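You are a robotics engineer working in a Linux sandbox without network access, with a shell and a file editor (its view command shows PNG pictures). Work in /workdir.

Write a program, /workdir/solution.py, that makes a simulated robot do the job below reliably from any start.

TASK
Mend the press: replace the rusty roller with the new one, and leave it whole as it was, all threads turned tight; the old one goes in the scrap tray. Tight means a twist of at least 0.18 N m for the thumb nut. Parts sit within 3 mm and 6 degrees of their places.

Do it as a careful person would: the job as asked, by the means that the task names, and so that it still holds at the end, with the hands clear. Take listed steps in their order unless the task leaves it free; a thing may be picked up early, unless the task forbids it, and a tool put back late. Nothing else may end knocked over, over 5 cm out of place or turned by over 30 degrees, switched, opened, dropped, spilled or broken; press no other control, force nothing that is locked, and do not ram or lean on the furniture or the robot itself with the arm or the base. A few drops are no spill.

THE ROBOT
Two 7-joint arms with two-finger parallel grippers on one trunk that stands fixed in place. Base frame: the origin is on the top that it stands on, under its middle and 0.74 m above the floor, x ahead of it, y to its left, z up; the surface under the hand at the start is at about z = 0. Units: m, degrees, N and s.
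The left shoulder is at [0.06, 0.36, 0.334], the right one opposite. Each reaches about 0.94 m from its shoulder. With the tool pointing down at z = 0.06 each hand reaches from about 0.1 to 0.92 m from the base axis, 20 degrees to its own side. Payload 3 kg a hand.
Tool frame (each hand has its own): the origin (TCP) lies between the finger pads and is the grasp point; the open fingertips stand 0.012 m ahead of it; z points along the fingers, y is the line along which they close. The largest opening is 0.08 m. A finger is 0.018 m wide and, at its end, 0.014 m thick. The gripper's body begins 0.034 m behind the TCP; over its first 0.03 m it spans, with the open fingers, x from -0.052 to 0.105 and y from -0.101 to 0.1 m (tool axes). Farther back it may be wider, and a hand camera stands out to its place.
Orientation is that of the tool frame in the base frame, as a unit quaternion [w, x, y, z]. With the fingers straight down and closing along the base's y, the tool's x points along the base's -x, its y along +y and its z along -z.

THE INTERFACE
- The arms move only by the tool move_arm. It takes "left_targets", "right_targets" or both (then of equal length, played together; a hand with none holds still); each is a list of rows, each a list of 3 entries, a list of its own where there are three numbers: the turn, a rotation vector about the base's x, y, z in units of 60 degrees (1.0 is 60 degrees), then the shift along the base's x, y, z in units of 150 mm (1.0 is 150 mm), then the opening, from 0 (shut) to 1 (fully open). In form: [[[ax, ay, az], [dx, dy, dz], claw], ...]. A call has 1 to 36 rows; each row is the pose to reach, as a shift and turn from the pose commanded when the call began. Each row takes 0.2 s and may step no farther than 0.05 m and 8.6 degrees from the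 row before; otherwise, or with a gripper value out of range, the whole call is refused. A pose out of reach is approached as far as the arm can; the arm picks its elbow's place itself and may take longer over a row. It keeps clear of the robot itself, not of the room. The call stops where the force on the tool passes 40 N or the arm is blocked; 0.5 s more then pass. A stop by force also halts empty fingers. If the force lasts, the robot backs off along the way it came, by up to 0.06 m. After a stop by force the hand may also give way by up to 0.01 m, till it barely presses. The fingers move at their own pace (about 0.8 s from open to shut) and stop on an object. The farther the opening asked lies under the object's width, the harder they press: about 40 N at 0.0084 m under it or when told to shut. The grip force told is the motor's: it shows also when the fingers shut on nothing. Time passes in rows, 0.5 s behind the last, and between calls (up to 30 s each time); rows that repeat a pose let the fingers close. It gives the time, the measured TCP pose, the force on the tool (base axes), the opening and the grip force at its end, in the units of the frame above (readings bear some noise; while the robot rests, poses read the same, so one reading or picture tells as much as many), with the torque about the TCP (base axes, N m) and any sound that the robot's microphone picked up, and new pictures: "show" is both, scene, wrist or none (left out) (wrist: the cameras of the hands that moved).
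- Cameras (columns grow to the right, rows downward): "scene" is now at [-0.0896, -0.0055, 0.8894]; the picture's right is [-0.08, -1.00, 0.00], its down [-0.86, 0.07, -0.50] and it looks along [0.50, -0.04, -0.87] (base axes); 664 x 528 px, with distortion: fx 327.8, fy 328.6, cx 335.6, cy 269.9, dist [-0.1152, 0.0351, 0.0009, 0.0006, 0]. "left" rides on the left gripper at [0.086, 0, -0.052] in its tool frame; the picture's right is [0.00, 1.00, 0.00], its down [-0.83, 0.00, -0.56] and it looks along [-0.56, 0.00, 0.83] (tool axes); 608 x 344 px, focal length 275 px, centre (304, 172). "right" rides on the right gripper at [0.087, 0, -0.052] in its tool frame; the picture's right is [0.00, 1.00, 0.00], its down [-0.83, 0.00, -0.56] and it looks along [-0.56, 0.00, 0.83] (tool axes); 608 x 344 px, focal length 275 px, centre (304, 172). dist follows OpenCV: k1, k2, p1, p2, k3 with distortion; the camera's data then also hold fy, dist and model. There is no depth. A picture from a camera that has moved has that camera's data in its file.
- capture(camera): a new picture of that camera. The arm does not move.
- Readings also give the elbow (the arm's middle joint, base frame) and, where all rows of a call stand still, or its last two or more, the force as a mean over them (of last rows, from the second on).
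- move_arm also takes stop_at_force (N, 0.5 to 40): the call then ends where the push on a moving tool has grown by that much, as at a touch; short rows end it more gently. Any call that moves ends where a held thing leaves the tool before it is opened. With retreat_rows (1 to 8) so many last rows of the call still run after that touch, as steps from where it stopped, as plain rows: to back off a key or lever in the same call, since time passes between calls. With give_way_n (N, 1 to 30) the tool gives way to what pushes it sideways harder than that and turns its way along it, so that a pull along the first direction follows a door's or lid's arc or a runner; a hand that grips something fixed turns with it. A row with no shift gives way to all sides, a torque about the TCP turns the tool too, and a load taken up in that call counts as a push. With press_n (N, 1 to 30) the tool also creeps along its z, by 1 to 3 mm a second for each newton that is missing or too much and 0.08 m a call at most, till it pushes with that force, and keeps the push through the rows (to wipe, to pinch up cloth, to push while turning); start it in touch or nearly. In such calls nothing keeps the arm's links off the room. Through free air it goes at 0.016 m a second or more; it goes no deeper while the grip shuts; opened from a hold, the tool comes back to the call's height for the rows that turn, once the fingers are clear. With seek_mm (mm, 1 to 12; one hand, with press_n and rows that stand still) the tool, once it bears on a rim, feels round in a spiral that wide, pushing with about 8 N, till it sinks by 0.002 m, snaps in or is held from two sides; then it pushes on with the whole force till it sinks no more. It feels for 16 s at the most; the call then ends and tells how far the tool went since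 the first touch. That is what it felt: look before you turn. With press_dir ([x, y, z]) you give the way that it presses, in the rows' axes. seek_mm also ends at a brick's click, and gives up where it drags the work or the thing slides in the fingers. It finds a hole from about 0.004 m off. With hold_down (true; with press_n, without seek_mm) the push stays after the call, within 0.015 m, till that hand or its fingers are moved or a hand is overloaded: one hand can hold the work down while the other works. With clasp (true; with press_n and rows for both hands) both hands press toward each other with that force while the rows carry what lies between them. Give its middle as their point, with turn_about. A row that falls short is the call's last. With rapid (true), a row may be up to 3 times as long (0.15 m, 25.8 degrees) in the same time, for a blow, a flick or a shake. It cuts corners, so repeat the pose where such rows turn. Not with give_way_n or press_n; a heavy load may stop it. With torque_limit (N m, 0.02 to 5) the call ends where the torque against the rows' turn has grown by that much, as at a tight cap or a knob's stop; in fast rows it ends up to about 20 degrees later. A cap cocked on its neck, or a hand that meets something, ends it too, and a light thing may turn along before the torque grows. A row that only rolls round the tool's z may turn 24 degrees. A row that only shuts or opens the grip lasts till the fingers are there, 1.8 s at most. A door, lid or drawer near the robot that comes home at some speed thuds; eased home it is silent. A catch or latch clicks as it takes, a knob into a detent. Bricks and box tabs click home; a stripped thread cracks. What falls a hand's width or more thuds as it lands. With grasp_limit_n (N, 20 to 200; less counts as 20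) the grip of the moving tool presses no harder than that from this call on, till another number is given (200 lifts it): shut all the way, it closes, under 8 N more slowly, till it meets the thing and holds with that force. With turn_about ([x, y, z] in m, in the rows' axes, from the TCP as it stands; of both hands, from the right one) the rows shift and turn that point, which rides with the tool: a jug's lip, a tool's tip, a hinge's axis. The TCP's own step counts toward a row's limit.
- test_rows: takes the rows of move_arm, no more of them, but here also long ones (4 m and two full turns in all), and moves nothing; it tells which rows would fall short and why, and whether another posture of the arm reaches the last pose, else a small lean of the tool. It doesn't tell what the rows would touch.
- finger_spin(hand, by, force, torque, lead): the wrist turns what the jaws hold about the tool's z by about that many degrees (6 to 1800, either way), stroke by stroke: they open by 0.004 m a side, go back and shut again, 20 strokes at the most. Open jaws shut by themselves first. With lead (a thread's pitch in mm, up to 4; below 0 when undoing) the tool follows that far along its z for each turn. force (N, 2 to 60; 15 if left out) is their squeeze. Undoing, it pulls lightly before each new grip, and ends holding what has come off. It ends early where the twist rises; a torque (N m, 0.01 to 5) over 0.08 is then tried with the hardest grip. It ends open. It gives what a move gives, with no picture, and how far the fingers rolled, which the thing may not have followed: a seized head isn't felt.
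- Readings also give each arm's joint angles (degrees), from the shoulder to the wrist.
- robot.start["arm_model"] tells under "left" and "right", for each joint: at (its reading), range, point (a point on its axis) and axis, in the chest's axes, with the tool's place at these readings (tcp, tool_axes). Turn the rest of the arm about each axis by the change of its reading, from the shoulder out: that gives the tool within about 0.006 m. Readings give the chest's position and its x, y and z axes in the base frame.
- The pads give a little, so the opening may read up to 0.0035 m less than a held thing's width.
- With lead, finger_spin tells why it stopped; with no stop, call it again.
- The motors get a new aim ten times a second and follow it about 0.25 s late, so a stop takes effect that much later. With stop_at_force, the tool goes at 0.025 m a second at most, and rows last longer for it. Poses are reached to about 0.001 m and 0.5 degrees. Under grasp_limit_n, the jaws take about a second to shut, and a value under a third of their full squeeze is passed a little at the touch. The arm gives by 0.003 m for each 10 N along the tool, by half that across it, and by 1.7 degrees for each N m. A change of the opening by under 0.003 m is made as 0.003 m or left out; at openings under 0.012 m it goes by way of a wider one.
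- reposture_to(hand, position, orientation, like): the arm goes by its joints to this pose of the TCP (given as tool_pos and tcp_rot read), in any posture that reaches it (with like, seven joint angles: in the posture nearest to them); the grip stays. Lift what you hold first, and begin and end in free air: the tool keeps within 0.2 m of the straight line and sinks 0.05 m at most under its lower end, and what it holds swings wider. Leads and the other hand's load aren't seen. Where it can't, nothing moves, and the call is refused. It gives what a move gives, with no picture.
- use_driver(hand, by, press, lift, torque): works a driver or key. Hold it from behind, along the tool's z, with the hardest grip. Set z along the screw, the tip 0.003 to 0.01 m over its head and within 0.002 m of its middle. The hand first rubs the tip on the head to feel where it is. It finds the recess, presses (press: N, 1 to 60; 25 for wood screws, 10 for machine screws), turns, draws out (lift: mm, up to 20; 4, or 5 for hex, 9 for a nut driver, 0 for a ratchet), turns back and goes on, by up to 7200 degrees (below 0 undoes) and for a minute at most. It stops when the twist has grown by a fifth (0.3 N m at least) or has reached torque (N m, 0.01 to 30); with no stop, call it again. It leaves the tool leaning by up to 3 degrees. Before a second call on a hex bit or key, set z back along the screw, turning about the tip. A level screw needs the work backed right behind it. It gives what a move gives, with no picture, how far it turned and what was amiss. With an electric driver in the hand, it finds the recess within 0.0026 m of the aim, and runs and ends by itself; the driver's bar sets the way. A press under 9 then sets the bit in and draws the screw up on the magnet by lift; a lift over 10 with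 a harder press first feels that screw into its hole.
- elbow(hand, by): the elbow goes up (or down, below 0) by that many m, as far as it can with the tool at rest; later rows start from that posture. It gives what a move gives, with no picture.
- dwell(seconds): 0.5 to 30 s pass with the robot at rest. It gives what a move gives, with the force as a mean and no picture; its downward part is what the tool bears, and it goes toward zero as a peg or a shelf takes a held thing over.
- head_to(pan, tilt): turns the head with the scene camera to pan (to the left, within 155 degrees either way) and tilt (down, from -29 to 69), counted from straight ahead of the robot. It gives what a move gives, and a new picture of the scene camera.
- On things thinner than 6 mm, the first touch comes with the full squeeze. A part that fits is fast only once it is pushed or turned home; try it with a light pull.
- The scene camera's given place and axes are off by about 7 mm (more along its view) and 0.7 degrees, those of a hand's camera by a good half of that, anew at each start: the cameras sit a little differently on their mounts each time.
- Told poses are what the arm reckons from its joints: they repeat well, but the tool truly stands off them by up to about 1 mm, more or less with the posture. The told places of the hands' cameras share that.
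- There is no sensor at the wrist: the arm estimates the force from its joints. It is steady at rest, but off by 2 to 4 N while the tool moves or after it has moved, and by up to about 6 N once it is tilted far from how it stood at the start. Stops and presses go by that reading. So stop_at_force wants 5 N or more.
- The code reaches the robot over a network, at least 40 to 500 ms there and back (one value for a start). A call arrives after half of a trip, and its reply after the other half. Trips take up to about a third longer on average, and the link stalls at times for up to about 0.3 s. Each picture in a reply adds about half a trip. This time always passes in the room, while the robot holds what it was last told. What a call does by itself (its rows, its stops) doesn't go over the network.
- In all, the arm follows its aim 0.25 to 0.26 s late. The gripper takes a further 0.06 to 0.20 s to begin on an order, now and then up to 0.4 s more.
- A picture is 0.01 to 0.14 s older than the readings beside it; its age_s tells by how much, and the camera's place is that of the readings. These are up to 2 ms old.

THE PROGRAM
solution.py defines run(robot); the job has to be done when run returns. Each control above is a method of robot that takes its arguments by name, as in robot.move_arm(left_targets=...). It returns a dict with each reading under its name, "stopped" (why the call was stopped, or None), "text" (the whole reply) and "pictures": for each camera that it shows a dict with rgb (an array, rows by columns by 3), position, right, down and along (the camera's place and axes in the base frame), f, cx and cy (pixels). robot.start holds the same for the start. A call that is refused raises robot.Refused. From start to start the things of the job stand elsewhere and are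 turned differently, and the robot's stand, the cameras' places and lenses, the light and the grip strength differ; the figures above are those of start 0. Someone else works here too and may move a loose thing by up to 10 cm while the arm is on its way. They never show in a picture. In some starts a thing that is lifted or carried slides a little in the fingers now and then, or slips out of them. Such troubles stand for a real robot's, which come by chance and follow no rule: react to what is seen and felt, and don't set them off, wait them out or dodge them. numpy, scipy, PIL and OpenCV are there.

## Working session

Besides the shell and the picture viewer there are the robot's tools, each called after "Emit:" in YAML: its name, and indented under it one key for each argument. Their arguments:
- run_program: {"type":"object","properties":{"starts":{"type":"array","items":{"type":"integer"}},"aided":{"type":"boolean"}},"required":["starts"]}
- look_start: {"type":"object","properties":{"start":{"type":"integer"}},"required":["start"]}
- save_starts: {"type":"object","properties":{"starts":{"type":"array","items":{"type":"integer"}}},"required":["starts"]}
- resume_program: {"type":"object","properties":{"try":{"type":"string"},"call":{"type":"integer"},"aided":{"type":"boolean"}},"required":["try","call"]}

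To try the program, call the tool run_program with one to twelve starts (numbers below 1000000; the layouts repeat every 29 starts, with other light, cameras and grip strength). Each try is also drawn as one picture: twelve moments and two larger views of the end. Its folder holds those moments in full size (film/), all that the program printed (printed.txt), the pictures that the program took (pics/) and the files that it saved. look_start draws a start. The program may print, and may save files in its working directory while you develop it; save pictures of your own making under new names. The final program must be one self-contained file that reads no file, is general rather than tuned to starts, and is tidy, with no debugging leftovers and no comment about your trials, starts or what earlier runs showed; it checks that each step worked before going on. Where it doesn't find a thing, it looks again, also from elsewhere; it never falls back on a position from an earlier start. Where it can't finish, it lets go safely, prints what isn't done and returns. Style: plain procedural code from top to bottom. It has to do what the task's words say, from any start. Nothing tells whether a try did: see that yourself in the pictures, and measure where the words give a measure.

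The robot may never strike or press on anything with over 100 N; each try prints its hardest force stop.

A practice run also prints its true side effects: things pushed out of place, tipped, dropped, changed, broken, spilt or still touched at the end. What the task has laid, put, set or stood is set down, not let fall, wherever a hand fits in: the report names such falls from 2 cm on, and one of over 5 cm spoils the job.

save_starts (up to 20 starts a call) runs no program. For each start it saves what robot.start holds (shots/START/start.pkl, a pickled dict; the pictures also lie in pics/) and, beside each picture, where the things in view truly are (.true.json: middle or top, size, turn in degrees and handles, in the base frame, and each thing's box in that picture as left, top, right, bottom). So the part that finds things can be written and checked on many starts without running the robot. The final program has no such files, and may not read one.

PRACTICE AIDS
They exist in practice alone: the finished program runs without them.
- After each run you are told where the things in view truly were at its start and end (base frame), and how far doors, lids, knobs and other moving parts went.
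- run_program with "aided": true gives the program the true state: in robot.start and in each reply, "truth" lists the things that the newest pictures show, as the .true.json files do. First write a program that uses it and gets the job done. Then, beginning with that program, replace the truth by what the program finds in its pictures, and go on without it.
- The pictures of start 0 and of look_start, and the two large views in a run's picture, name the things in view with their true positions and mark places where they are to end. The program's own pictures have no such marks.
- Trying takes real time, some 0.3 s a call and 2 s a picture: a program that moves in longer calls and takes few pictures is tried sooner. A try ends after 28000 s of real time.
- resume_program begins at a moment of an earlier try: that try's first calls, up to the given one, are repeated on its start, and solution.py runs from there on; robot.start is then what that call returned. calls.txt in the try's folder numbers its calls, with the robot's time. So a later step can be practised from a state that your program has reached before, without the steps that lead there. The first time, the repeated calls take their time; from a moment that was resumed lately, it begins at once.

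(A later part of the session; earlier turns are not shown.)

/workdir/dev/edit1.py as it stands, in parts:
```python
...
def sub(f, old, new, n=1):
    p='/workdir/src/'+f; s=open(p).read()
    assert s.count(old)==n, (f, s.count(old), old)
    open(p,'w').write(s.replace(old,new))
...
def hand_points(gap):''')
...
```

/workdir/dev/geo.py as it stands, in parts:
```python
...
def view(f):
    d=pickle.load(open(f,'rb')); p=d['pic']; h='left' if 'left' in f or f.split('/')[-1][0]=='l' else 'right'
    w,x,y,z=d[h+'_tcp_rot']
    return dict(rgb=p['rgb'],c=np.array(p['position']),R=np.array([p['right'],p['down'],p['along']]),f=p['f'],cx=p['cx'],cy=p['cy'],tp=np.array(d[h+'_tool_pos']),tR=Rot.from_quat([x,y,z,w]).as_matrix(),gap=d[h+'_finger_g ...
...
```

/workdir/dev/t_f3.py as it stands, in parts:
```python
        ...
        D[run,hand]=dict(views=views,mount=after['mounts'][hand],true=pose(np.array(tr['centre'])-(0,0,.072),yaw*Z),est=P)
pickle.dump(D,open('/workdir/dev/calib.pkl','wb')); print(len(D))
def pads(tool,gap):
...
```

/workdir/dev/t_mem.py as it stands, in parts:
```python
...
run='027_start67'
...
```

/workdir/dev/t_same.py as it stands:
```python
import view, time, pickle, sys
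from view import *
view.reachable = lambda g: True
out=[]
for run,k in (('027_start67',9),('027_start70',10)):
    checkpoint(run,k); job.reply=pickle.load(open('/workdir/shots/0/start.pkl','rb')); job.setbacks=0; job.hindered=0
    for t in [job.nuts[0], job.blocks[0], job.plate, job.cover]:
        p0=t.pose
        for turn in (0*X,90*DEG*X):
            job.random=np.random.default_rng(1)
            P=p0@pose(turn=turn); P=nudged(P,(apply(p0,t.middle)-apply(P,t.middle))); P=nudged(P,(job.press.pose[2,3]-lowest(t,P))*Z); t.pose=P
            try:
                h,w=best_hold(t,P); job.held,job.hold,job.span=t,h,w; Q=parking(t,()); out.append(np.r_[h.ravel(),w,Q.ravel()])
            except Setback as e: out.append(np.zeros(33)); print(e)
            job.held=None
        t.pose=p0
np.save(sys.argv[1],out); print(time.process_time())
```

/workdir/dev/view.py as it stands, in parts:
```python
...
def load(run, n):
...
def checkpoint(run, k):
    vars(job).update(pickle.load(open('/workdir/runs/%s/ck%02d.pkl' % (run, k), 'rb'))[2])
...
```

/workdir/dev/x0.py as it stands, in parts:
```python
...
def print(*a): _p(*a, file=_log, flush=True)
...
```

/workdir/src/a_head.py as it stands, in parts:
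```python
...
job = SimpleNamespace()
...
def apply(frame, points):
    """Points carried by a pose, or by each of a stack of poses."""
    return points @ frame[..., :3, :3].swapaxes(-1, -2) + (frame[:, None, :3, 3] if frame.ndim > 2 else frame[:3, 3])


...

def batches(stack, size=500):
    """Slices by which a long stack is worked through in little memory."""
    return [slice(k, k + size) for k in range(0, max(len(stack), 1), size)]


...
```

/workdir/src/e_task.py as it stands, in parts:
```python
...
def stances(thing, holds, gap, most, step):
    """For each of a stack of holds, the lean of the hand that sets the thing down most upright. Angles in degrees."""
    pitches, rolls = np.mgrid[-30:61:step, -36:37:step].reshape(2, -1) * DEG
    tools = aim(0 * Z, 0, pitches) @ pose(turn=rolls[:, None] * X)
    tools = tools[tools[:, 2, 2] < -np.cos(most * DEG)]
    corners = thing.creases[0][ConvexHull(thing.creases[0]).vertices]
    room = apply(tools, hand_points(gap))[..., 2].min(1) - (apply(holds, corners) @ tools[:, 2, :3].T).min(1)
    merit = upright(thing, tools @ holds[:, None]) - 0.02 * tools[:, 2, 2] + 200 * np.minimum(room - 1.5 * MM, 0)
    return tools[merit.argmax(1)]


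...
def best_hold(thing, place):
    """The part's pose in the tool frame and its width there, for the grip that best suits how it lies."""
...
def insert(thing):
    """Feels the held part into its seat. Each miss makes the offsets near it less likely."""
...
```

```bash
cd /workdir/dev && cat > /tmp/ed.py <<'EOF'
import sys; sys.path.insert(0,'/workdir/dev')
from edit1 import *
sub(A,"def batches(stack, size=500):","def batches(stack, size=250):")
sub(E,"""    room = apply(tools, hand_points(gap))[..., 2].min(1) - (apply(holds, corners) @ tools[:, 2, :3].T).min(1)
""","""    room = (hand_points(gap) @ tools[:, 2, :3].T).min(0) - (apply(holds, corners) @ tools[:, 2, :3].T).min(1)
""")
EOF
python3 /tmp/ed.py && python3 t_same.py /tmp/after.npy && python3 -c "
import numpy as np; a,b=np.load('/tmp/before.npy'),np.load('/tmp/after.npy'); print(abs(a-b).max(1))" && python3 t_mem.py
```

```text
95.856201718
[0. 0. 0. 0. 0. 0. 0. 0. 0. 0. 0. 0. 0. 0. 0. 0.]
base 87 87
best_hold right thumb nut        peak   94 MB  9.34s rss 129 hwm 201
parking right thumb nut          peak   32 MB  0.63s rss 130 hwm 201
best_hold right bearing block    peak   42 MB  7.08s rss 143 hwm 201
parking right bearing block      peak   32 MB  0.53s rss 143 hwm 201
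best_hold top plate              peak   31 MB  5.58s rss 143 hwm 201
parking top plate                peak   32 MB  0.36s rss 143 hwm 201
best_hold cover                  peak   30 MB  8.61s rss 143 hwm 201
parking cover                    peak   32 MB  0.31s rss 143 hwm 201
best_hold new roller             peak   71 MB  8.53s rss 147 hwm 201
parking new roller               peak   32 MB  0.37s rss 147 hwm 201
tops                             peak   22 MB  0.06s rss 147 hwm 201
view                             peak   28 MB  0.21s rss 151 hwm 201
view                             peak   27 MB  0.15s rss 151 hwm 201
view                             peak   27 MB  0.16s rss 151 hwm 201
lying                            peak   41 MB  0.13s rss 185 hwm 201
search tray                      peak   41 MB  8.59s rss 197 hwm 201
search press                     peak   74 MB  12.02s rss 161 hwm 226
still_there                      peak   75 MB  2.92s rss 149 hwm 226
settle                           peak   57 MB  1.63s rss 208 hwm 226
map                              peak   32 MB  0.91s rss 209 hwm 226
evidence                         peak   14 MB  0.17s rss 209 hwm 226
press_model                      peak    0 MB  0.07s rss 209 hwm 226
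```

```bash
cd /workdir/dev && sed -i 's/def batches(stack, size=250)/def batches(stack, size=500)/' ../src/a_head.py && python3 t_mem.py | head -11 && cat > t_prof.py <<'EOF'
import view, time, pickle, cProfile, pstats
from view import *
view.reachable = lambda g: True
checkpoint('027_start67',9); job.reply=pickle.load(open('/workdir/shots/0/start.pkl','rb')); job.setbacks=0; job.hindered=0
cProfile.run('for t in [job.nuts[0], job.cover, job.new]: best_hold(t,t.pose)','/tmp/p'); pstats.Stats('/tmp/p').sort_stats('tottime').print_stats(10)
EOF
python3 t_prof.py | tail -18
```

```text
base 87 87
best_hold right thumb nut        peak  171 MB  7.58s rss 136 hwm 291
parking right thumb nut          peak   35 MB  0.52s rss 137 hwm 291
best_hold right bearing block    peak   70 MB  6.43s rss 154 hwm 291
parking right bearing block      peak   35 MB  0.51s rss 154 hwm 291
best_hold top plate              peak   48 MB  4.34s rss 154 hwm 291
parking top plate                peak   34 MB  0.37s rss 154 hwm 291
best_hold cover                  peak   47 MB  6.89s rss 154 hwm 291
parking cover                    peak   34 MB  0.32s rss 154 hwm 291
best_hold new roller             peak  129 MB  7.58s rss 155 hwm 291
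parking new roller               peak   34 MB  0.39s rss 155 hwm 291
         371331 function calls in 9.181 seconds

   Ordered by: internal time
   List reduced from 185 to 10 due to restriction <10>

   ncalls  tottime  percall  cumtime  percall filename:lineno(function)
    10265    3.869    0.000    3.869    0.000 {method 'reduce' of 'numpy.ufunc' objects}
      192    1.090    0.006    1.708    0.009 <string>:5(stances)
      387    0.791    0.002    3.286    0.008 <string>:117(cast)
      438    0.588    0.001    0.921    0.002 <string>:291(on_map)
      192    0.583    0.003    1.940    0.010 <string>:105(within)
     2220    0.578    0.000    0.580    0.000 <string>:72(apply)
      822    0.241    0.000    0.511    0.001 <string>:324(hand_points)
     1014    0.107    0.000    0.107    0.000 {method 'outer' of 'numpy.ufunc' objects}
```

```bash
cd /workdir && sed -i 's/def batches(stack, size=500)/def batches(stack, size=300)/' src/a_head.py && (cd dev && python3 t_same.py /tmp/after.npy && python3 -c "
import numpy as np; a,b=np.load('/tmp/before.npy'),np.load('/tmp/after.npy'); print(abs(a-b).max())" && python3 t_mem.py | tail -22 | sort -k5 | tail -30 | awk '{print}' | cut -c1-80) ; python3 dev/build.py final; awk 'length>120' solution.py; python3 -m pyflakes solution.py 2>/dev/null; grep -h SOUND runs/02[5-7]*/log.txt | sed 's/.*SOUND//' | cut -c1-90 | sed 's/[0-9.]\+/N/g' | sort | uniq -c | sort -rn | head; cp -r src dev/src_v29
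```

```text
79.151332893
0.0
parking right thumb nut          peak   32 MB  0.52s rss 120 hwm 219
best_hold right thumb nut        peak  109 MB  7.37s rss 98 hwm 219
parking right bearing block      peak   32 MB  0.49s rss 149 hwm 219
best_hold right bearing block    peak   48 MB  6.30s rss 149 hwm 219
parking top plate                peak   32 MB  0.34s rss 149 hwm 219
parking new roller               peak   32 MB  0.38s rss 149 hwm 219
best_hold top plate              peak   35 MB  4.18s rss 149 hwm 219
best_hold new roller             peak   83 MB  8.32s rss 149 hwm 219
tops                             peak   22 MB  0.07s rss 149 hwm 219
press_model                      peak    0 MB  0.08s rss 177 hwm 228
lying                            peak   41 MB  0.12s rss 186 hwm 219
view                             peak   27 MB  0.14s rss 153 hwm 219
view                             peak   27 MB  0.15s rss 153 hwm 219
evidence                         peak   14 MB  0.19s rss 177 hwm 228
view                             peak   28 MB  0.20s rss 153 hwm 219
map                              peak   32 MB  1.07s rss 177 hwm 228
settle                           peak   57 MB  1.73s rss 150 hwm 228
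still_there                      peak   75 MB  2.67s rss 150 hwm 228
parking cover                    peak   32 MB  0.31s rss 149 hwm 219
search press                     peak   74 MB  10.43s rss 154 hwm 228
best_hold cover                  peak   34 MB  7.02s rss 149 hwm 219
search tray                      peak   41 MB  7.08s rss 200 hwm 219
1548 lines
     16  ['heard: thud']
```

View /workdir/runs/028_start105/film.png

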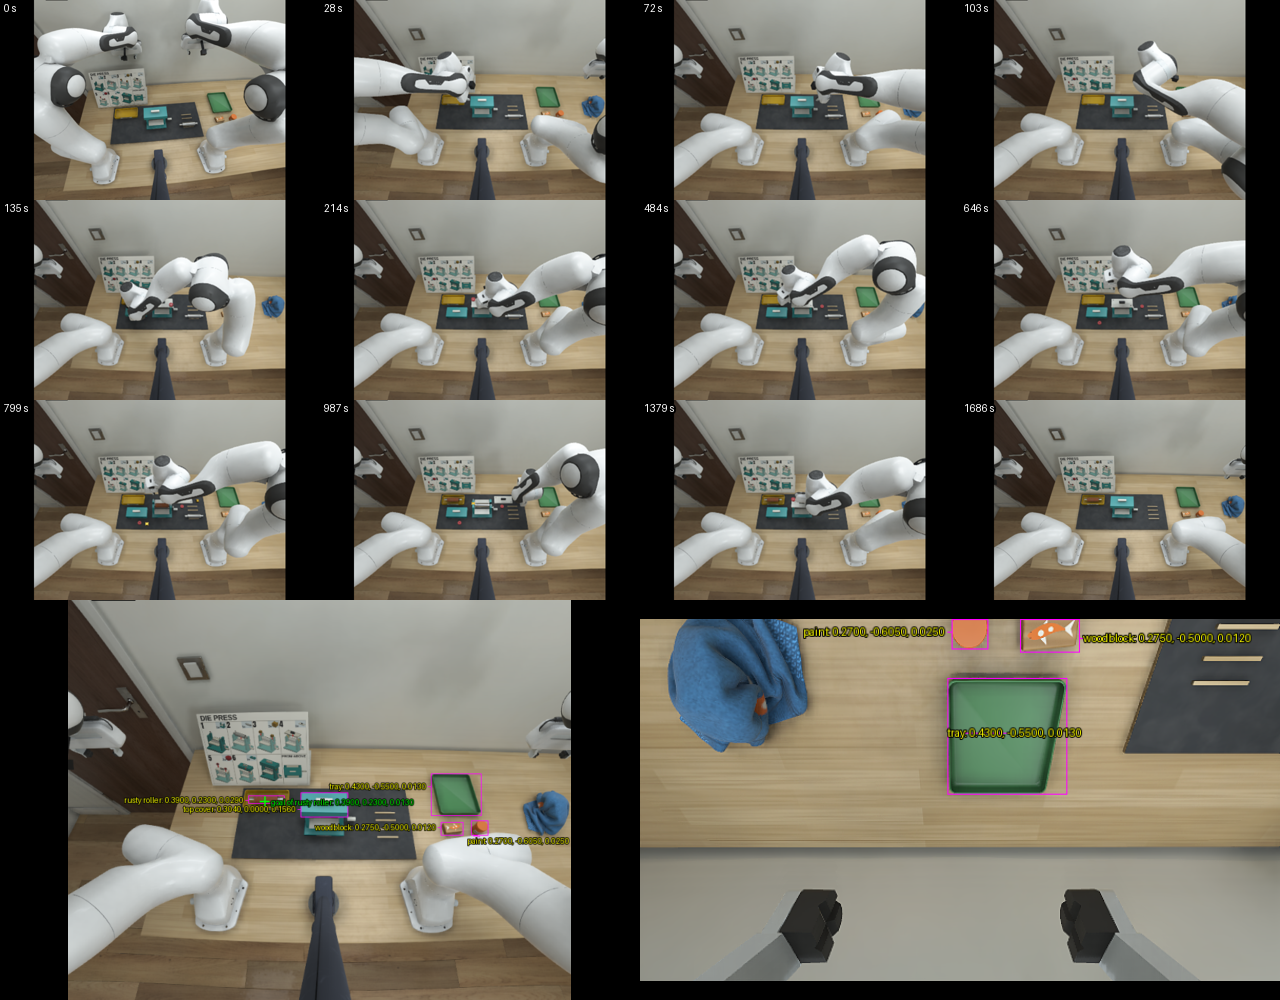

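Emit:
run_program:
  starts: [112,113,114,115,116,117,118,119,120,121,122,123]
  aided: false

```text
start 112: the program ran to its end; ended at 1525 s after 467 calls; force stops 0; side effects: none; picture: runs/029_start112/film.png
truly, at the start (base frame, m): new roller middle [0.305, -0.29, 0.025], turned -90.0 degrees; top cover middle [0.355, -0.05, 0.156], turned -90.0 degrees; press scrap top [0.44, 0.18, 0.013], turned -90.0 degrees; leaflet middle [0.618, 0.22, 0.133], turned -90.0 degrees; scrap tray middle [0.44, 0.18, 0.023], turned -90.0 degrees; press crank middle [0.355, -0.062, 0.062], turned to -0.0 degrees (shut 0.0, open 360.0); die press frame middle [0.355, -0.05, 0.081], turned -90.0 degrees; project board middle [0.355, -0.05, 0.008], turned -90.0 degrees
truly, at the end (base frame, m): new roller middle [0.355, -0.051, 0.102], turned -90.0 degrees; top plate middle [0.355, -0.049, 0.144], turned -90.0 degrees; top cover middle [0.354, -0.05, 0.156], turned -90.0 degrees; rusty roller middle [0.441, 0.181, 0.029], turned -90.0 degrees; press scrap top [0.44, 0.18, 0.013], turned -90.0 degrees; paint middle [0.32, -0.655, 0.025], turned -90.0 degrees; dabber middle [0.245, -0.605, 0.034], turned 90.0 degrees; woodblock middle [0.325, -0.55, 0.012], turned -85.0 degrees; tray middle [0.48, -0.6, 0.013], turned -90.0 degrees
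truly, parts that move: press crank turns from 0 (shut) to 360 (open) degrees: -0 at the start, -0 to -0 on the way, -0 at the end
The press is mended.

start 113: the program ran to its end; ended at 1603 s after 471 calls; force stops 0; side effects: none; picture: runs/029_start113/film.png
truly, at the start (base frame, m): new roller middle [0.305, -0.19, 0.025], turned -90.0 degrees; top cover middle [0.355, 0.05, 0.156], turned -90.0 degrees; press scrap top [0.44, 0.28, 0.013], turned -90.0 degrees; leaflet middle [0.618, 0.32, 0.133], turned -90.0 degrees; scrap tray middle [0.44, 0.28, 0.023], turned -90.0 degrees; press crank middle [0.355, 0.038, 0.062], turned to -0.0 degrees (shut 0.0, open 360.0); die press frame middle [0.355, 0.05, 0.081], turned -90.0 degrees
truly, at the end (base frame, m): new roller middle [0.355, 0.05, 0.102], turned -90.0 degrees; bearing block middle [0.355, 0.11, 0.12], turned -90.0 degrees; bearing block middle [0.356, -0.01, 0.12], turned -90.0 degrees; top plate middle [0.356, 0.05, 0.144], turned -90.0 degrees; top cover middle [0.356, 0.05, 0.156], turned -90.0 degrees; rusty roller middle [0.439, 0.28, 0.029], turned -89.0 degrees; press scrap top [0.441, 0.28, 0.013], turned -90.0 degrees; paint middle [0.32, -0.555, 0.025], turned -90.0 degrees; dabber middle [0.245, -0.505, 0.034], turned 90.0 degrees; woodblock middle [0.325, -0.45, 0.012], turned -85.0 degrees; tray middle [0.48, -0.5, 0.013], turned -90.0 degrees
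truly, parts that move: press crank turns from 0 (shut) to 360 (open) degrees: -0 at the start, -0 to -0 on the way, -0 at the end
The press is mended.

start 114: the program ran to its end; ended at 1762 s after 490 calls; force stops 0; side effects: none; picture: runs/029_start114/film.png
truly, at the start (base frame, m): new roller middle [0.255, -0.24, 0.025], turned -90.0 degrees; top cover middle [0.305, 0.0, 0.156], turned -90.0 degrees; press scrap top [0.39, 0.23, 0.013], turned -90.0 degrees; leaflet middle [0.568, 0.27, 0.133], turned -90.0 degrees; scrap tray middle [0.39, 0.23, 0.023], turned -90.0 degrees; press crank middle [0.305, -0.012, 0.062], turned to -0.0 degrees (shut 0.0, open 360.0); die press frame middle [0.305, 0.0, 0.081], turned -90.0 degrees
truly, at the end (base frame, m): new roller middle [0.306, -0.001, 0.102], turned -90.0 degrees; bearing block middle [0.305, 0.06, 0.12], turned 90.0 degrees; bearing block middle [0.305, -0.06, 0.12], turned -90.0 degrees; top cover middle [0.306, 0.0, 0.156], turned -90.0 degrees; thumb nut middle [0.325, 0.06, 0.147], turned 121.0 degrees; rusty roller middle [0.39, 0.231, 0.029], turned -90.0 degrees; press scrap top [0.39, 0.23, 0.013], turned -90.0 degrees; paint middle [0.27, -0.605, 0.025], turned -90.0 degrees; woodblock middle [0.275, -0.5, 0.012], turned -85.0 degrees; tray middle [0.43, -0.55, 0.013], turned -90.0 degrees
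truly, parts that move: press crank turns from 0 (shut) to 360 (open) degrees: -0 at the start, -0 to -0 on the way, -0 at the end
The press is mended.

start 115: the program ran to its end; ended at 1641 s after 499 calls; force stops 0; side effects: none; picture: runs/029_start115/film.png
truly, at the start (base frame, m): new roller middle [0.305, -0.29, 0.025], turned -90.0 degrees; top cover middle [0.355, -0.05, 0.156], turned -90.0 degrees; press scrap top [0.44, 0.18, 0.013], turned -90.0 degrees; leaflet middle [0.618, 0.22, 0.133], turned -90.0 degrees; press crank middle [0.355, -0.062, 0.062], turned to -0.0 degrees (shut 0.0, open 360.0); die press frame middle [0.355, -0.05, 0.081], turned -90.0 degrees; tray middle [0.48, -0.6, 0.013], turned -90.0 degrees; scrap tray middle [0.44, 0.18, 0.023], turned -90.0 degrees; woodblock middle [0.325, -0.55, 0.012], turned -85.0 degrees; project board middle [0.355, -0.05, 0.008], turned -90.0 degrees
truly, at the end (base frame, m): new roller middle [0.355, -0.051, 0.102], turned -90.0 degrees; top plate middle [0.356, -0.049, 0.144], turned -90.0 degrees; top cover middle [0.356, -0.05, 0.156], turned -90.0 degrees; rusty roller middle [0.44, 0.18, 0.029], turned -90.0 degrees; press scrap top [0.44, 0.18, 0.013], turned -90.0 degrees; paint middle [0.32, -0.655, 0.025], turned -90.0 degrees; dabber middle [0.245, -0.605, 0.034], turned 90.0 degrees; woodblock middle [0.325, -0.55, 0.012], turned -85.0 degrees; tray middle [0.48, -0.6, 0.013], turned -90.0 degrees
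truly, parts that move: press crank turns from 0 (shut) to 360 (open) degrees: -0 at the start, -0 to -0 on the way, -0 at the end
The press is mended.

start 116: the program ran to its end; ended at 1589 s after 488 calls; force stops 0; side effects: none; picture: runs/029_start116/film.png
truly, at the start (base frame, m): new roller middle [0.305, -0.24, 0.025], turned -90.0 degrees; top cover middle [0.355, 0.0, 0.156], turned -90.0 degrees; press scrap top [0.44, 0.23, 0.013], turned -90.0 degrees; leaflet middle [0.618, 0.27, 0.133], turned -90.0 degrees; scrap tray middle [0.44, 0.23, 0.023], turned -90.0 degrees; press crank middle [0.355, -0.012, 0.062], turned to -0.0 degrees (shut 0.0, open 360.0); die press frame middle [0.355, 0.0, 0.081], turned -90.0 degrees
truly, at the end (base frame, m): new roller middle [0.355, -0.001, 0.102], turned -90.0 degrees; top plate middle [0.355, 0.0, 0.144], turned 90.0 degrees; top cover middle [0.356, 0.001, 0.156], turned -90.0 degrees; rusty roller middle [0.44, 0.231, 0.029], turned -90.0 degrees; press scrap top [0.44, 0.23, 0.013], turned -90.0 degrees; paint middle [0.32, -0.605, 0.025], turned -90.0 degrees; dabber middle [0.245, -0.555, 0.034], turned 90.0 degrees; woodblock middle [0.325, -0.5, 0.012], turned -85.0 degrees; tray middle [0.48, -0.55, 0.013], turned -90.0 degrees
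truly, parts that move: press crank turns from 0 (shut) to 360 (open) degrees: -0 at the start, -0 to -0 on the way, 0 at the end
The press is mended.

start 117: the program ran to its end; ended at 1557 s after 457 calls; force stops 0; side effects: none; picture: runs/029_start117/film.png
truly, at the start (base frame, m): new roller middle [0.255, -0.29, 0.025], turned -90.0 degrees; top cover middle [0.305, -0.05, 0.156], turned -90.0 degrees; press scrap top [0.39, 0.18, 0.013], turned -90.0 degrees; leaflet middle [0.568, 0.22, 0.133], turned -90.0 degrees; scrap tray middle [0.39, 0.18, 0.023], turned -90.0 degrees
truly, at the end (base frame, m): new roller middle [0.306, -0.051, 0.102], turned -90.0 degrees; top cover middle [0.307, -0.05, 0.156], turned -90.0 degrees; thumb nut middle [0.286, -0.11, 0.147], turned 123.0 degrees; rusty roller middle [0.39, 0.181, 0.029], turned -90.0 degrees; press scrap top [0.39, 0.18, 0.013], turned -90.0 degrees; paint middle [0.27, -0.655, 0.025], turned -90.0 degrees; woodblock middle [0.275, -0.55, 0.012], turned -85.0 degrees; tray middle [0.43, -0.6, 0.013], turned -90.0 degrees; door lever middle [0.722, 0.761, 0.281], turned to -0.0 degrees (shut 0.0, open 40.0)
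truly, parts that move: door lever turns from 0 (shut) to 40 (open) degrees: -0 at the start, -0 to -0 on the way, -0 at the end; press crank turns from 0 (shut) to 360 (open) degrees: -0 at the start, -0 to -0 on the way, -0 at the end
The press is mended.

start 118: the program ran to its end; ended at 1531 s after 474 calls; force stops 0; side effects: none; picture: runs/029_start118/film.png
truly, at the start (base frame, m): new roller middle [0.305, -0.29, 0.025], turned -90.0 degrees; top cover middle [0.355, -0.05, 0.156], turned -90.0 degrees; press scrap top [0.44, 0.18, 0.013], turned -90.0 degrees; leaflet middle [0.618, 0.22, 0.133], turned -90.0 degrees; scrap tray middle [0.44, 0.18, 0.023], turned -90.0 degrees; press crank middle [0.355, -0.062, 0.062], turned to -0.0 degrees (shut 0.0, open 360.0); die press frame middle [0.355, -0.05, 0.081], turned -90.0 degrees; project board middle [0.355, -0.05, 0.008], turned -90.0 degrees
truly, at the end (base frame, m): new roller middle [0.355, -0.05, 0.102], turned -90.0 degrees; bearing block middle [0.356, -0.11, 0.12], turned 90.0 degrees; top plate middle [0.356, -0.05, 0.144], turned -90.0 degrees; top cover middle [0.356, -0.05, 0.156], turned -90.0 degrees; thumb nut middle [0.375, 0.01, 0.147], turned -143.0 degrees; rusty roller middle [0.44, 0.18, 0.029], turned -90.0 degrees; press scrap top [0.44, 0.18, 0.013], turned -90.0 degrees; paint middle [0.32, -0.655, 0.025], turned -90.0 degrees; dabber middle [0.245, -0.605, 0.034], turned 90.0 degrees; woodblock middle [0.325, -0.55, 0.012], turned -85.0 degrees; tray middle [0.48, -0.6, 0.013], turned -90.0 degrees
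truly, parts that move: press crank turns from 0 (shut) to 360 (open) degrees: -0 at the start, -0 to -0 on the way, -0 at the end
Trying again: the right bearing block slipped out of the fingers.
Trying again: the right bearing block has to be set down and taken afresh.
The press is mended.

start 119: the program ran to its end; ended at 1534 s after 464 calls; force stops 0; side effects: none; picture: runs/029_start119/film.png
truly, at the start (base frame, m): new roller middle [0.305, -0.19, 0.025], turned -90.0 degrees; top cover middle [0.355, 0.05, 0.156], turned -90.0 degrees; press scrap top [0.44, 0.28, 0.013], turned -90.0 degrees; leaflet middle [0.618, 0.32, 0.133], turned -90.0 degrees; scrap tray middle [0.44, 0.28, 0.023], turned -90.0 degrees; press crank middle [0.355, 0.038, 0.062], turned to -0.0 degrees (shut 0.0, open 360.0)
truly, at the end (base frame, m): new roller middle [0.355, 0.049, 0.102], turned -90.0 degrees; bearing block middle [0.356, 0.11, 0.12], turned -90.0 degrees; top plate middle [0.356, 0.05, 0.144], turned -90.0 degrees; top cover middle [0.355, 0.05, 0.156], turned -90.0 degrees; thumb nut middle [0.375, 0.11, 0.147], turned -176.0 degrees; rusty roller middle [0.44, 0.28, 0.029], turned -90.0 degrees; press scrap top [0.44, 0.28, 0.013], turned -90.0 degrees; paint middle [0.32, -0.555, 0.025], turned -90.0 degrees; dabber middle [0.245, -0.505, 0.034], turned 90.0 degrees; woodblock middle [0.325, -0.45, 0.012], turned -85.0 degrees; tray middle [0.48, -0.5, 0.013], turned -90.0 degrees
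truly, parts that move: press crank turns from 0 (shut) to 360 (open) degrees: -0 at the start, -0 to -0 on the way, -0 at the end
The press is mended.

start 120: the program ran to its end; ended at 1577 s after 443 calls; force stops 0; side effects: none; picture: runs/029_start120/film.png
truly, at the start (base frame, m): new roller middle [0.255, -0.24, 0.025], turned -90.0 degrees; top cover middle [0.305, 0.0, 0.156], turned -90.0 degrees; press scrap top [0.39, 0.23, 0.013], turned -90.0 degrees; leaflet middle [0.568, 0.27, 0.133], turned -90.0 degrees; scrap tray middle [0.39, 0.23, 0.023], turned -90.0 degrees; press crank middle [0.305, -0.012, 0.062], turned to -0.0 degrees (shut 0.0, open 360.0); die press frame middle [0.305, 0.0, 0.081], turned -90.0 degrees
truly, at the end (base frame, m): new roller middle [0.304, -0.001, 0.102], turned -91.0 degrees; bearing block middle [0.305, 0.059, 0.12], turned -91.0 degrees; top plate middle [0.305, -0.001, 0.144], turned -91.0 degrees; top cover middle [0.305, -0.001, 0.156], turned -91.0 degrees; rusty roller middle [0.39, 0.231, 0.029], turned -90.0 degrees; press scrap top [0.39, 0.23, 0.013], turned -90.0 degrees; paint middle [0.27, -0.605, 0.025], turned -90.0 degrees; woodblock middle [0.275, -0.5, 0.012], turned -85.0 degrees; tray middle [0.43, -0.55, 0.013], turned -90.0 degrees
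truly, parts that move: press crank turns from 0 (shut) to 360 (open) degrees: -0 at the start, -0 to -0 on the way, 0 at the end
The press is mended.

start 121: the program ran to its end; ended at 1771 s after 535 calls; force stops 0; side effects: none; picture: runs/029_start121/film.png
truly, at the start (base frame, m): new roller middle [0.305, -0.24, 0.025], turned -90.0 degrees; top cover middle [0.355, 0.0, 0.156], turned -90.0 degrees; press scrap top [0.44, 0.23, 0.013], turned -90.0 degrees; leaflet middle [0.618, 0.27, 0.133], turned -90.0 degrees; scrap tray middle [0.44, 0.23, 0.023], turned -90.0 degrees; press crank middle [0.355, -0.012, 0.062], turned to -0.0 degrees (shut 0.0, open 360.0); die press frame middle [0.355, 0.0, 0.081], turned -90.0 degrees; project board middle [0.355, 0.0, 0.008], turned -90.0 degrees
truly, at the end (base frame, m): new roller middle [0.354, -0.001, 0.102], turned -90.0 degrees; bearing block middle [0.354, -0.061, 0.12], turned -90.0 degrees; top plate middle [0.355, 0.0, 0.144], turned -90.0 degrees; top cover middle [0.354, 0.0, 0.156], turned -90.0 degrees; thumb nut middle [0.374, 0.059, 0.147], turned 113.0 degrees; rusty roller middle [0.44, 0.231, 0.029], turned -90.0 degrees; press scrap top [0.44, 0.23, 0.013], turned -90.0 degrees; paint middle [0.32, -0.605, 0.025], turned -90.0 degrees; dabber middle [0.245, -0.555, 0.034], turned 90.0 degrees; woodblock middle [0.325, -0.5, 0.012], turned -85.0 degrees; tray middle [0.48, -0.55, 0.013], turned -90.0 degrees
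truly, parts that move: press crank turns from 0 (shut) to 360 (open) degrees: -0 at the start, -0 to -0 on the way, 0 at the end
Trying again: the right thumb nut slipped out of the fingers.
Trying again: the right bearing block slipped out of the fingers.
The press is mended.

start 122: the program ran to its end; ended at 1639 s after 534 calls; force stops 0; side effects: none; picture: runs/029_start122/film.png
truly, at the start (base frame, m): new roller middle [0.255, -0.29, 0.025], turned -90.0 degrees; top cover middle [0.305, -0.05, 0.156], turned -90.0 degrees; press scrap top [0.39, 0.18, 0.013], turned -90.0 degrees; leaflet middle [0.568, 0.22, 0.133], turned -90.0 degrees; scrap tray middle [0.39, 0.18, 0.023], turned -90.0 degrees; press crank middle [0.305, -0.062, 0.062], turned to -0.0 degrees (shut 0.0, open 360.0); tray middle [0.43, -0.6, 0.013], turned -90.0 degrees; die press frame middle [0.305, -0.05, 0.081], turned -90.0 degrees
truly, at the end (base frame, m): new roller middle [0.305, -0.05, 0.102], turned -90.0 degrees; top plate middle [0.304, -0.051, 0.144], turned -90.0 degrees; top cover middle [0.305, -0.05, 0.156], turned -90.0 degrees; thumb nut middle [0.325, 0.01, 0.147], turned -131.0 degrees; rusty roller middle [0.39, 0.181, 0.029], turned -90.0 degrees; press scrap top [0.39, 0.18, 0.013], turned -90.0 degrees; paint middle [0.27, -0.655, 0.025], turned -90.0 degrees; woodblock middle [0.275, -0.55, 0.012], turned -85.0 degrees; tray middle [0.43, -0.6, 0.013], turned -90.0 degrees; door lever middle [0.722, 0.761, 0.281], turned to -0.0 degrees (shut 0.0, open 40.0)
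truly, parts that move: press crank turns from 0 (shut) to 360 (open) degrees: -0 at the start, -0 to -0 on the way, -0 at the end; door lever turns from 0 (shut) to 40 (open) degrees: -0 at the start, -0 to -0 on the way, -0 at the end
Trying again: the fingers did not get the new roller.
Trying again: the fingers did not get the new roller.
Trying again: the fingers did not get the new roller.
The press is mended.

start 123: the program ran to its end; ended at 1407 s after 435 calls; force stops 0; side effects: none; picture: runs/029_start123/film.png
truly, at the start (base frame, m): new roller middle [0.305, -0.29, 0.025], turned -90.0 degrees; bearing block middle [0.355, -0.11, 0.12], turned -90.0 degrees; top cover middle [0.355, -0.05, 0.156], turned -90.0 degrees; press scrap top [0.44, 0.18, 0.013], turned -90.0 degrees; leaflet middle [0.618, 0.22, 0.133], turned -90.0 degrees; scrap tray middle [0.44, 0.18, 0.023], turned -90.0 degrees; press crank middle [0.355, -0.062, 0.062], turned to -0.0 degrees (shut 0.0, open 360.0); die press frame middle [0.355, -0.05, 0.081], turned -90.0 degrees; woodblock middle [0.325, -0.55, 0.012], turned -85.0 degrees; project board middle [0.355, -0.05, 0.008], turned -90.0 degrees
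truly, at the end (base frame, m): new roller middle [0.354, -0.05, 0.102], turned -90.0 degrees; bearing block middle [0.355, -0.11, 0.12], turned -90.0 degrees; top plate middle [0.354, -0.049, 0.144], turned -90.0 degrees; top cover middle [0.354, -0.049, 0.156], turned -90.0 degrees; thumb nut middle [0.335, -0.11, 0.147], turned 28.0 degrees; rusty roller middle [0.44, 0.18, 0.029], turned -90.0 degrees; press scrap top [0.44, 0.18, 0.013], turned -90.0 degrees; paint middle [0.32, -0.655, 0.025], turned -90.0 degrees; dabber middle [0.245, -0.605, 0.034], turned 90.0 degrees; woodblock middle [0.325, -0.55, 0.012], turned -85.0 degrees; tray middle [0.48, -0.6, 0.013], turned -90.0 degrees
truly, parts that move: press crank turns from 0 (shut) to 360 (open) degrees: -0 at the start, -0 to -0 on the way, -0 at the end
The press is mended.
```

View /workdir/runs/029_start122/film.png

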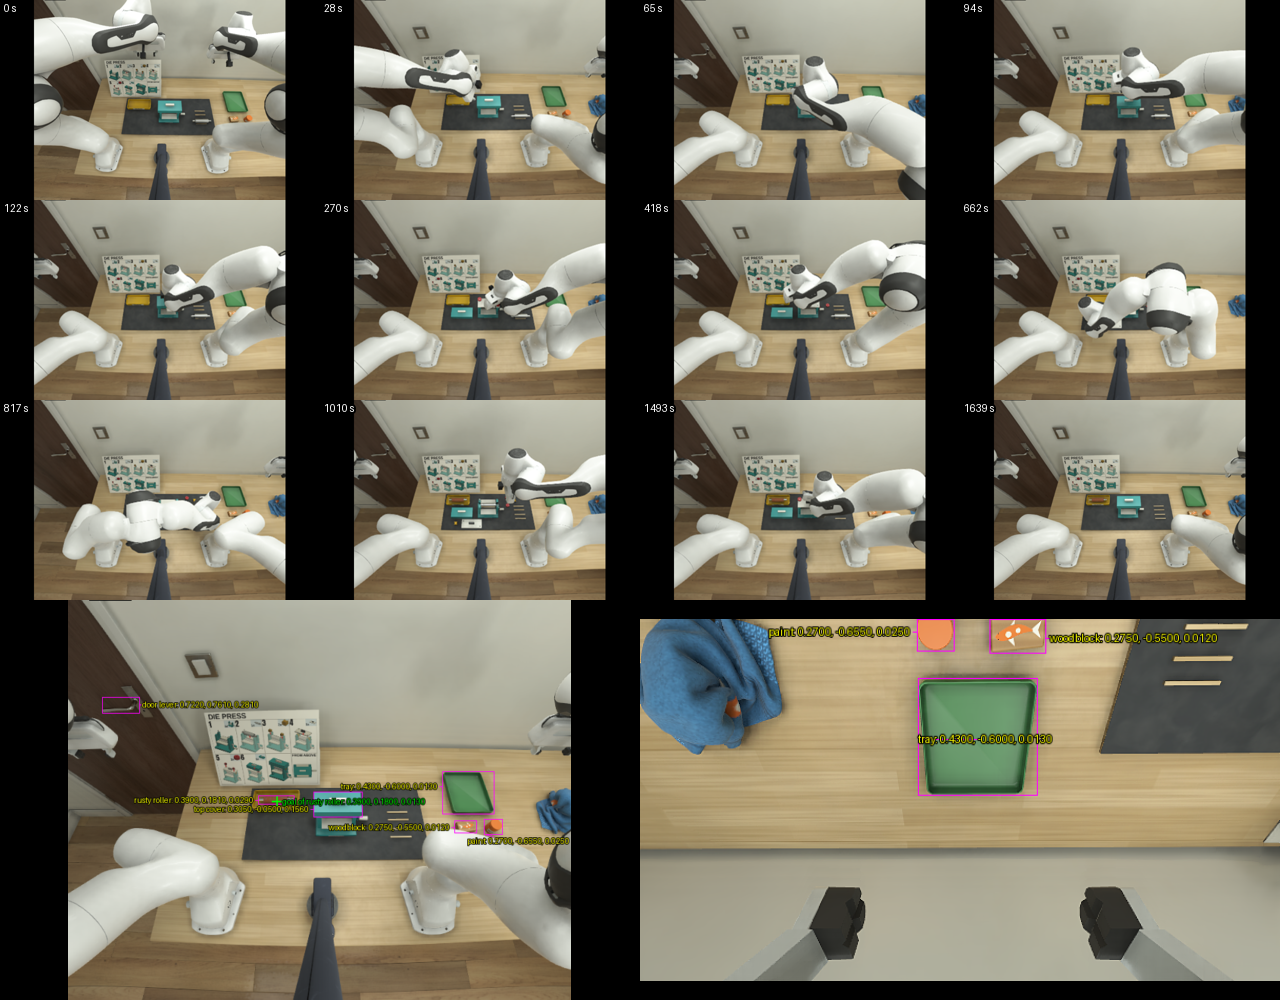

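```bash
cd /workdir && python3 - <<'EOF'
import cv2, numpy as np, json
ns=[254,259,269,273,279,284,288,292,303,307,312,317,322,326,336,343,347,352]
ims=[]
for n in ns:
    f='runs/029_start122/pics/%d_left'%n
    im=cv2.imread(f+'.png'); j=json.load(open(f+'.json')); cv2.putText(im,'%d %s'%(n,np.round(j['position'],3)),(5,18),0,.6,(0,255,255),2); ims.append(im)
cv2.imwrite('v/m.png',np.vstack([np.hstack(ims[i:i+3]) for i in range(0,18,3)]))
EOF
```

```text
(no output)
```

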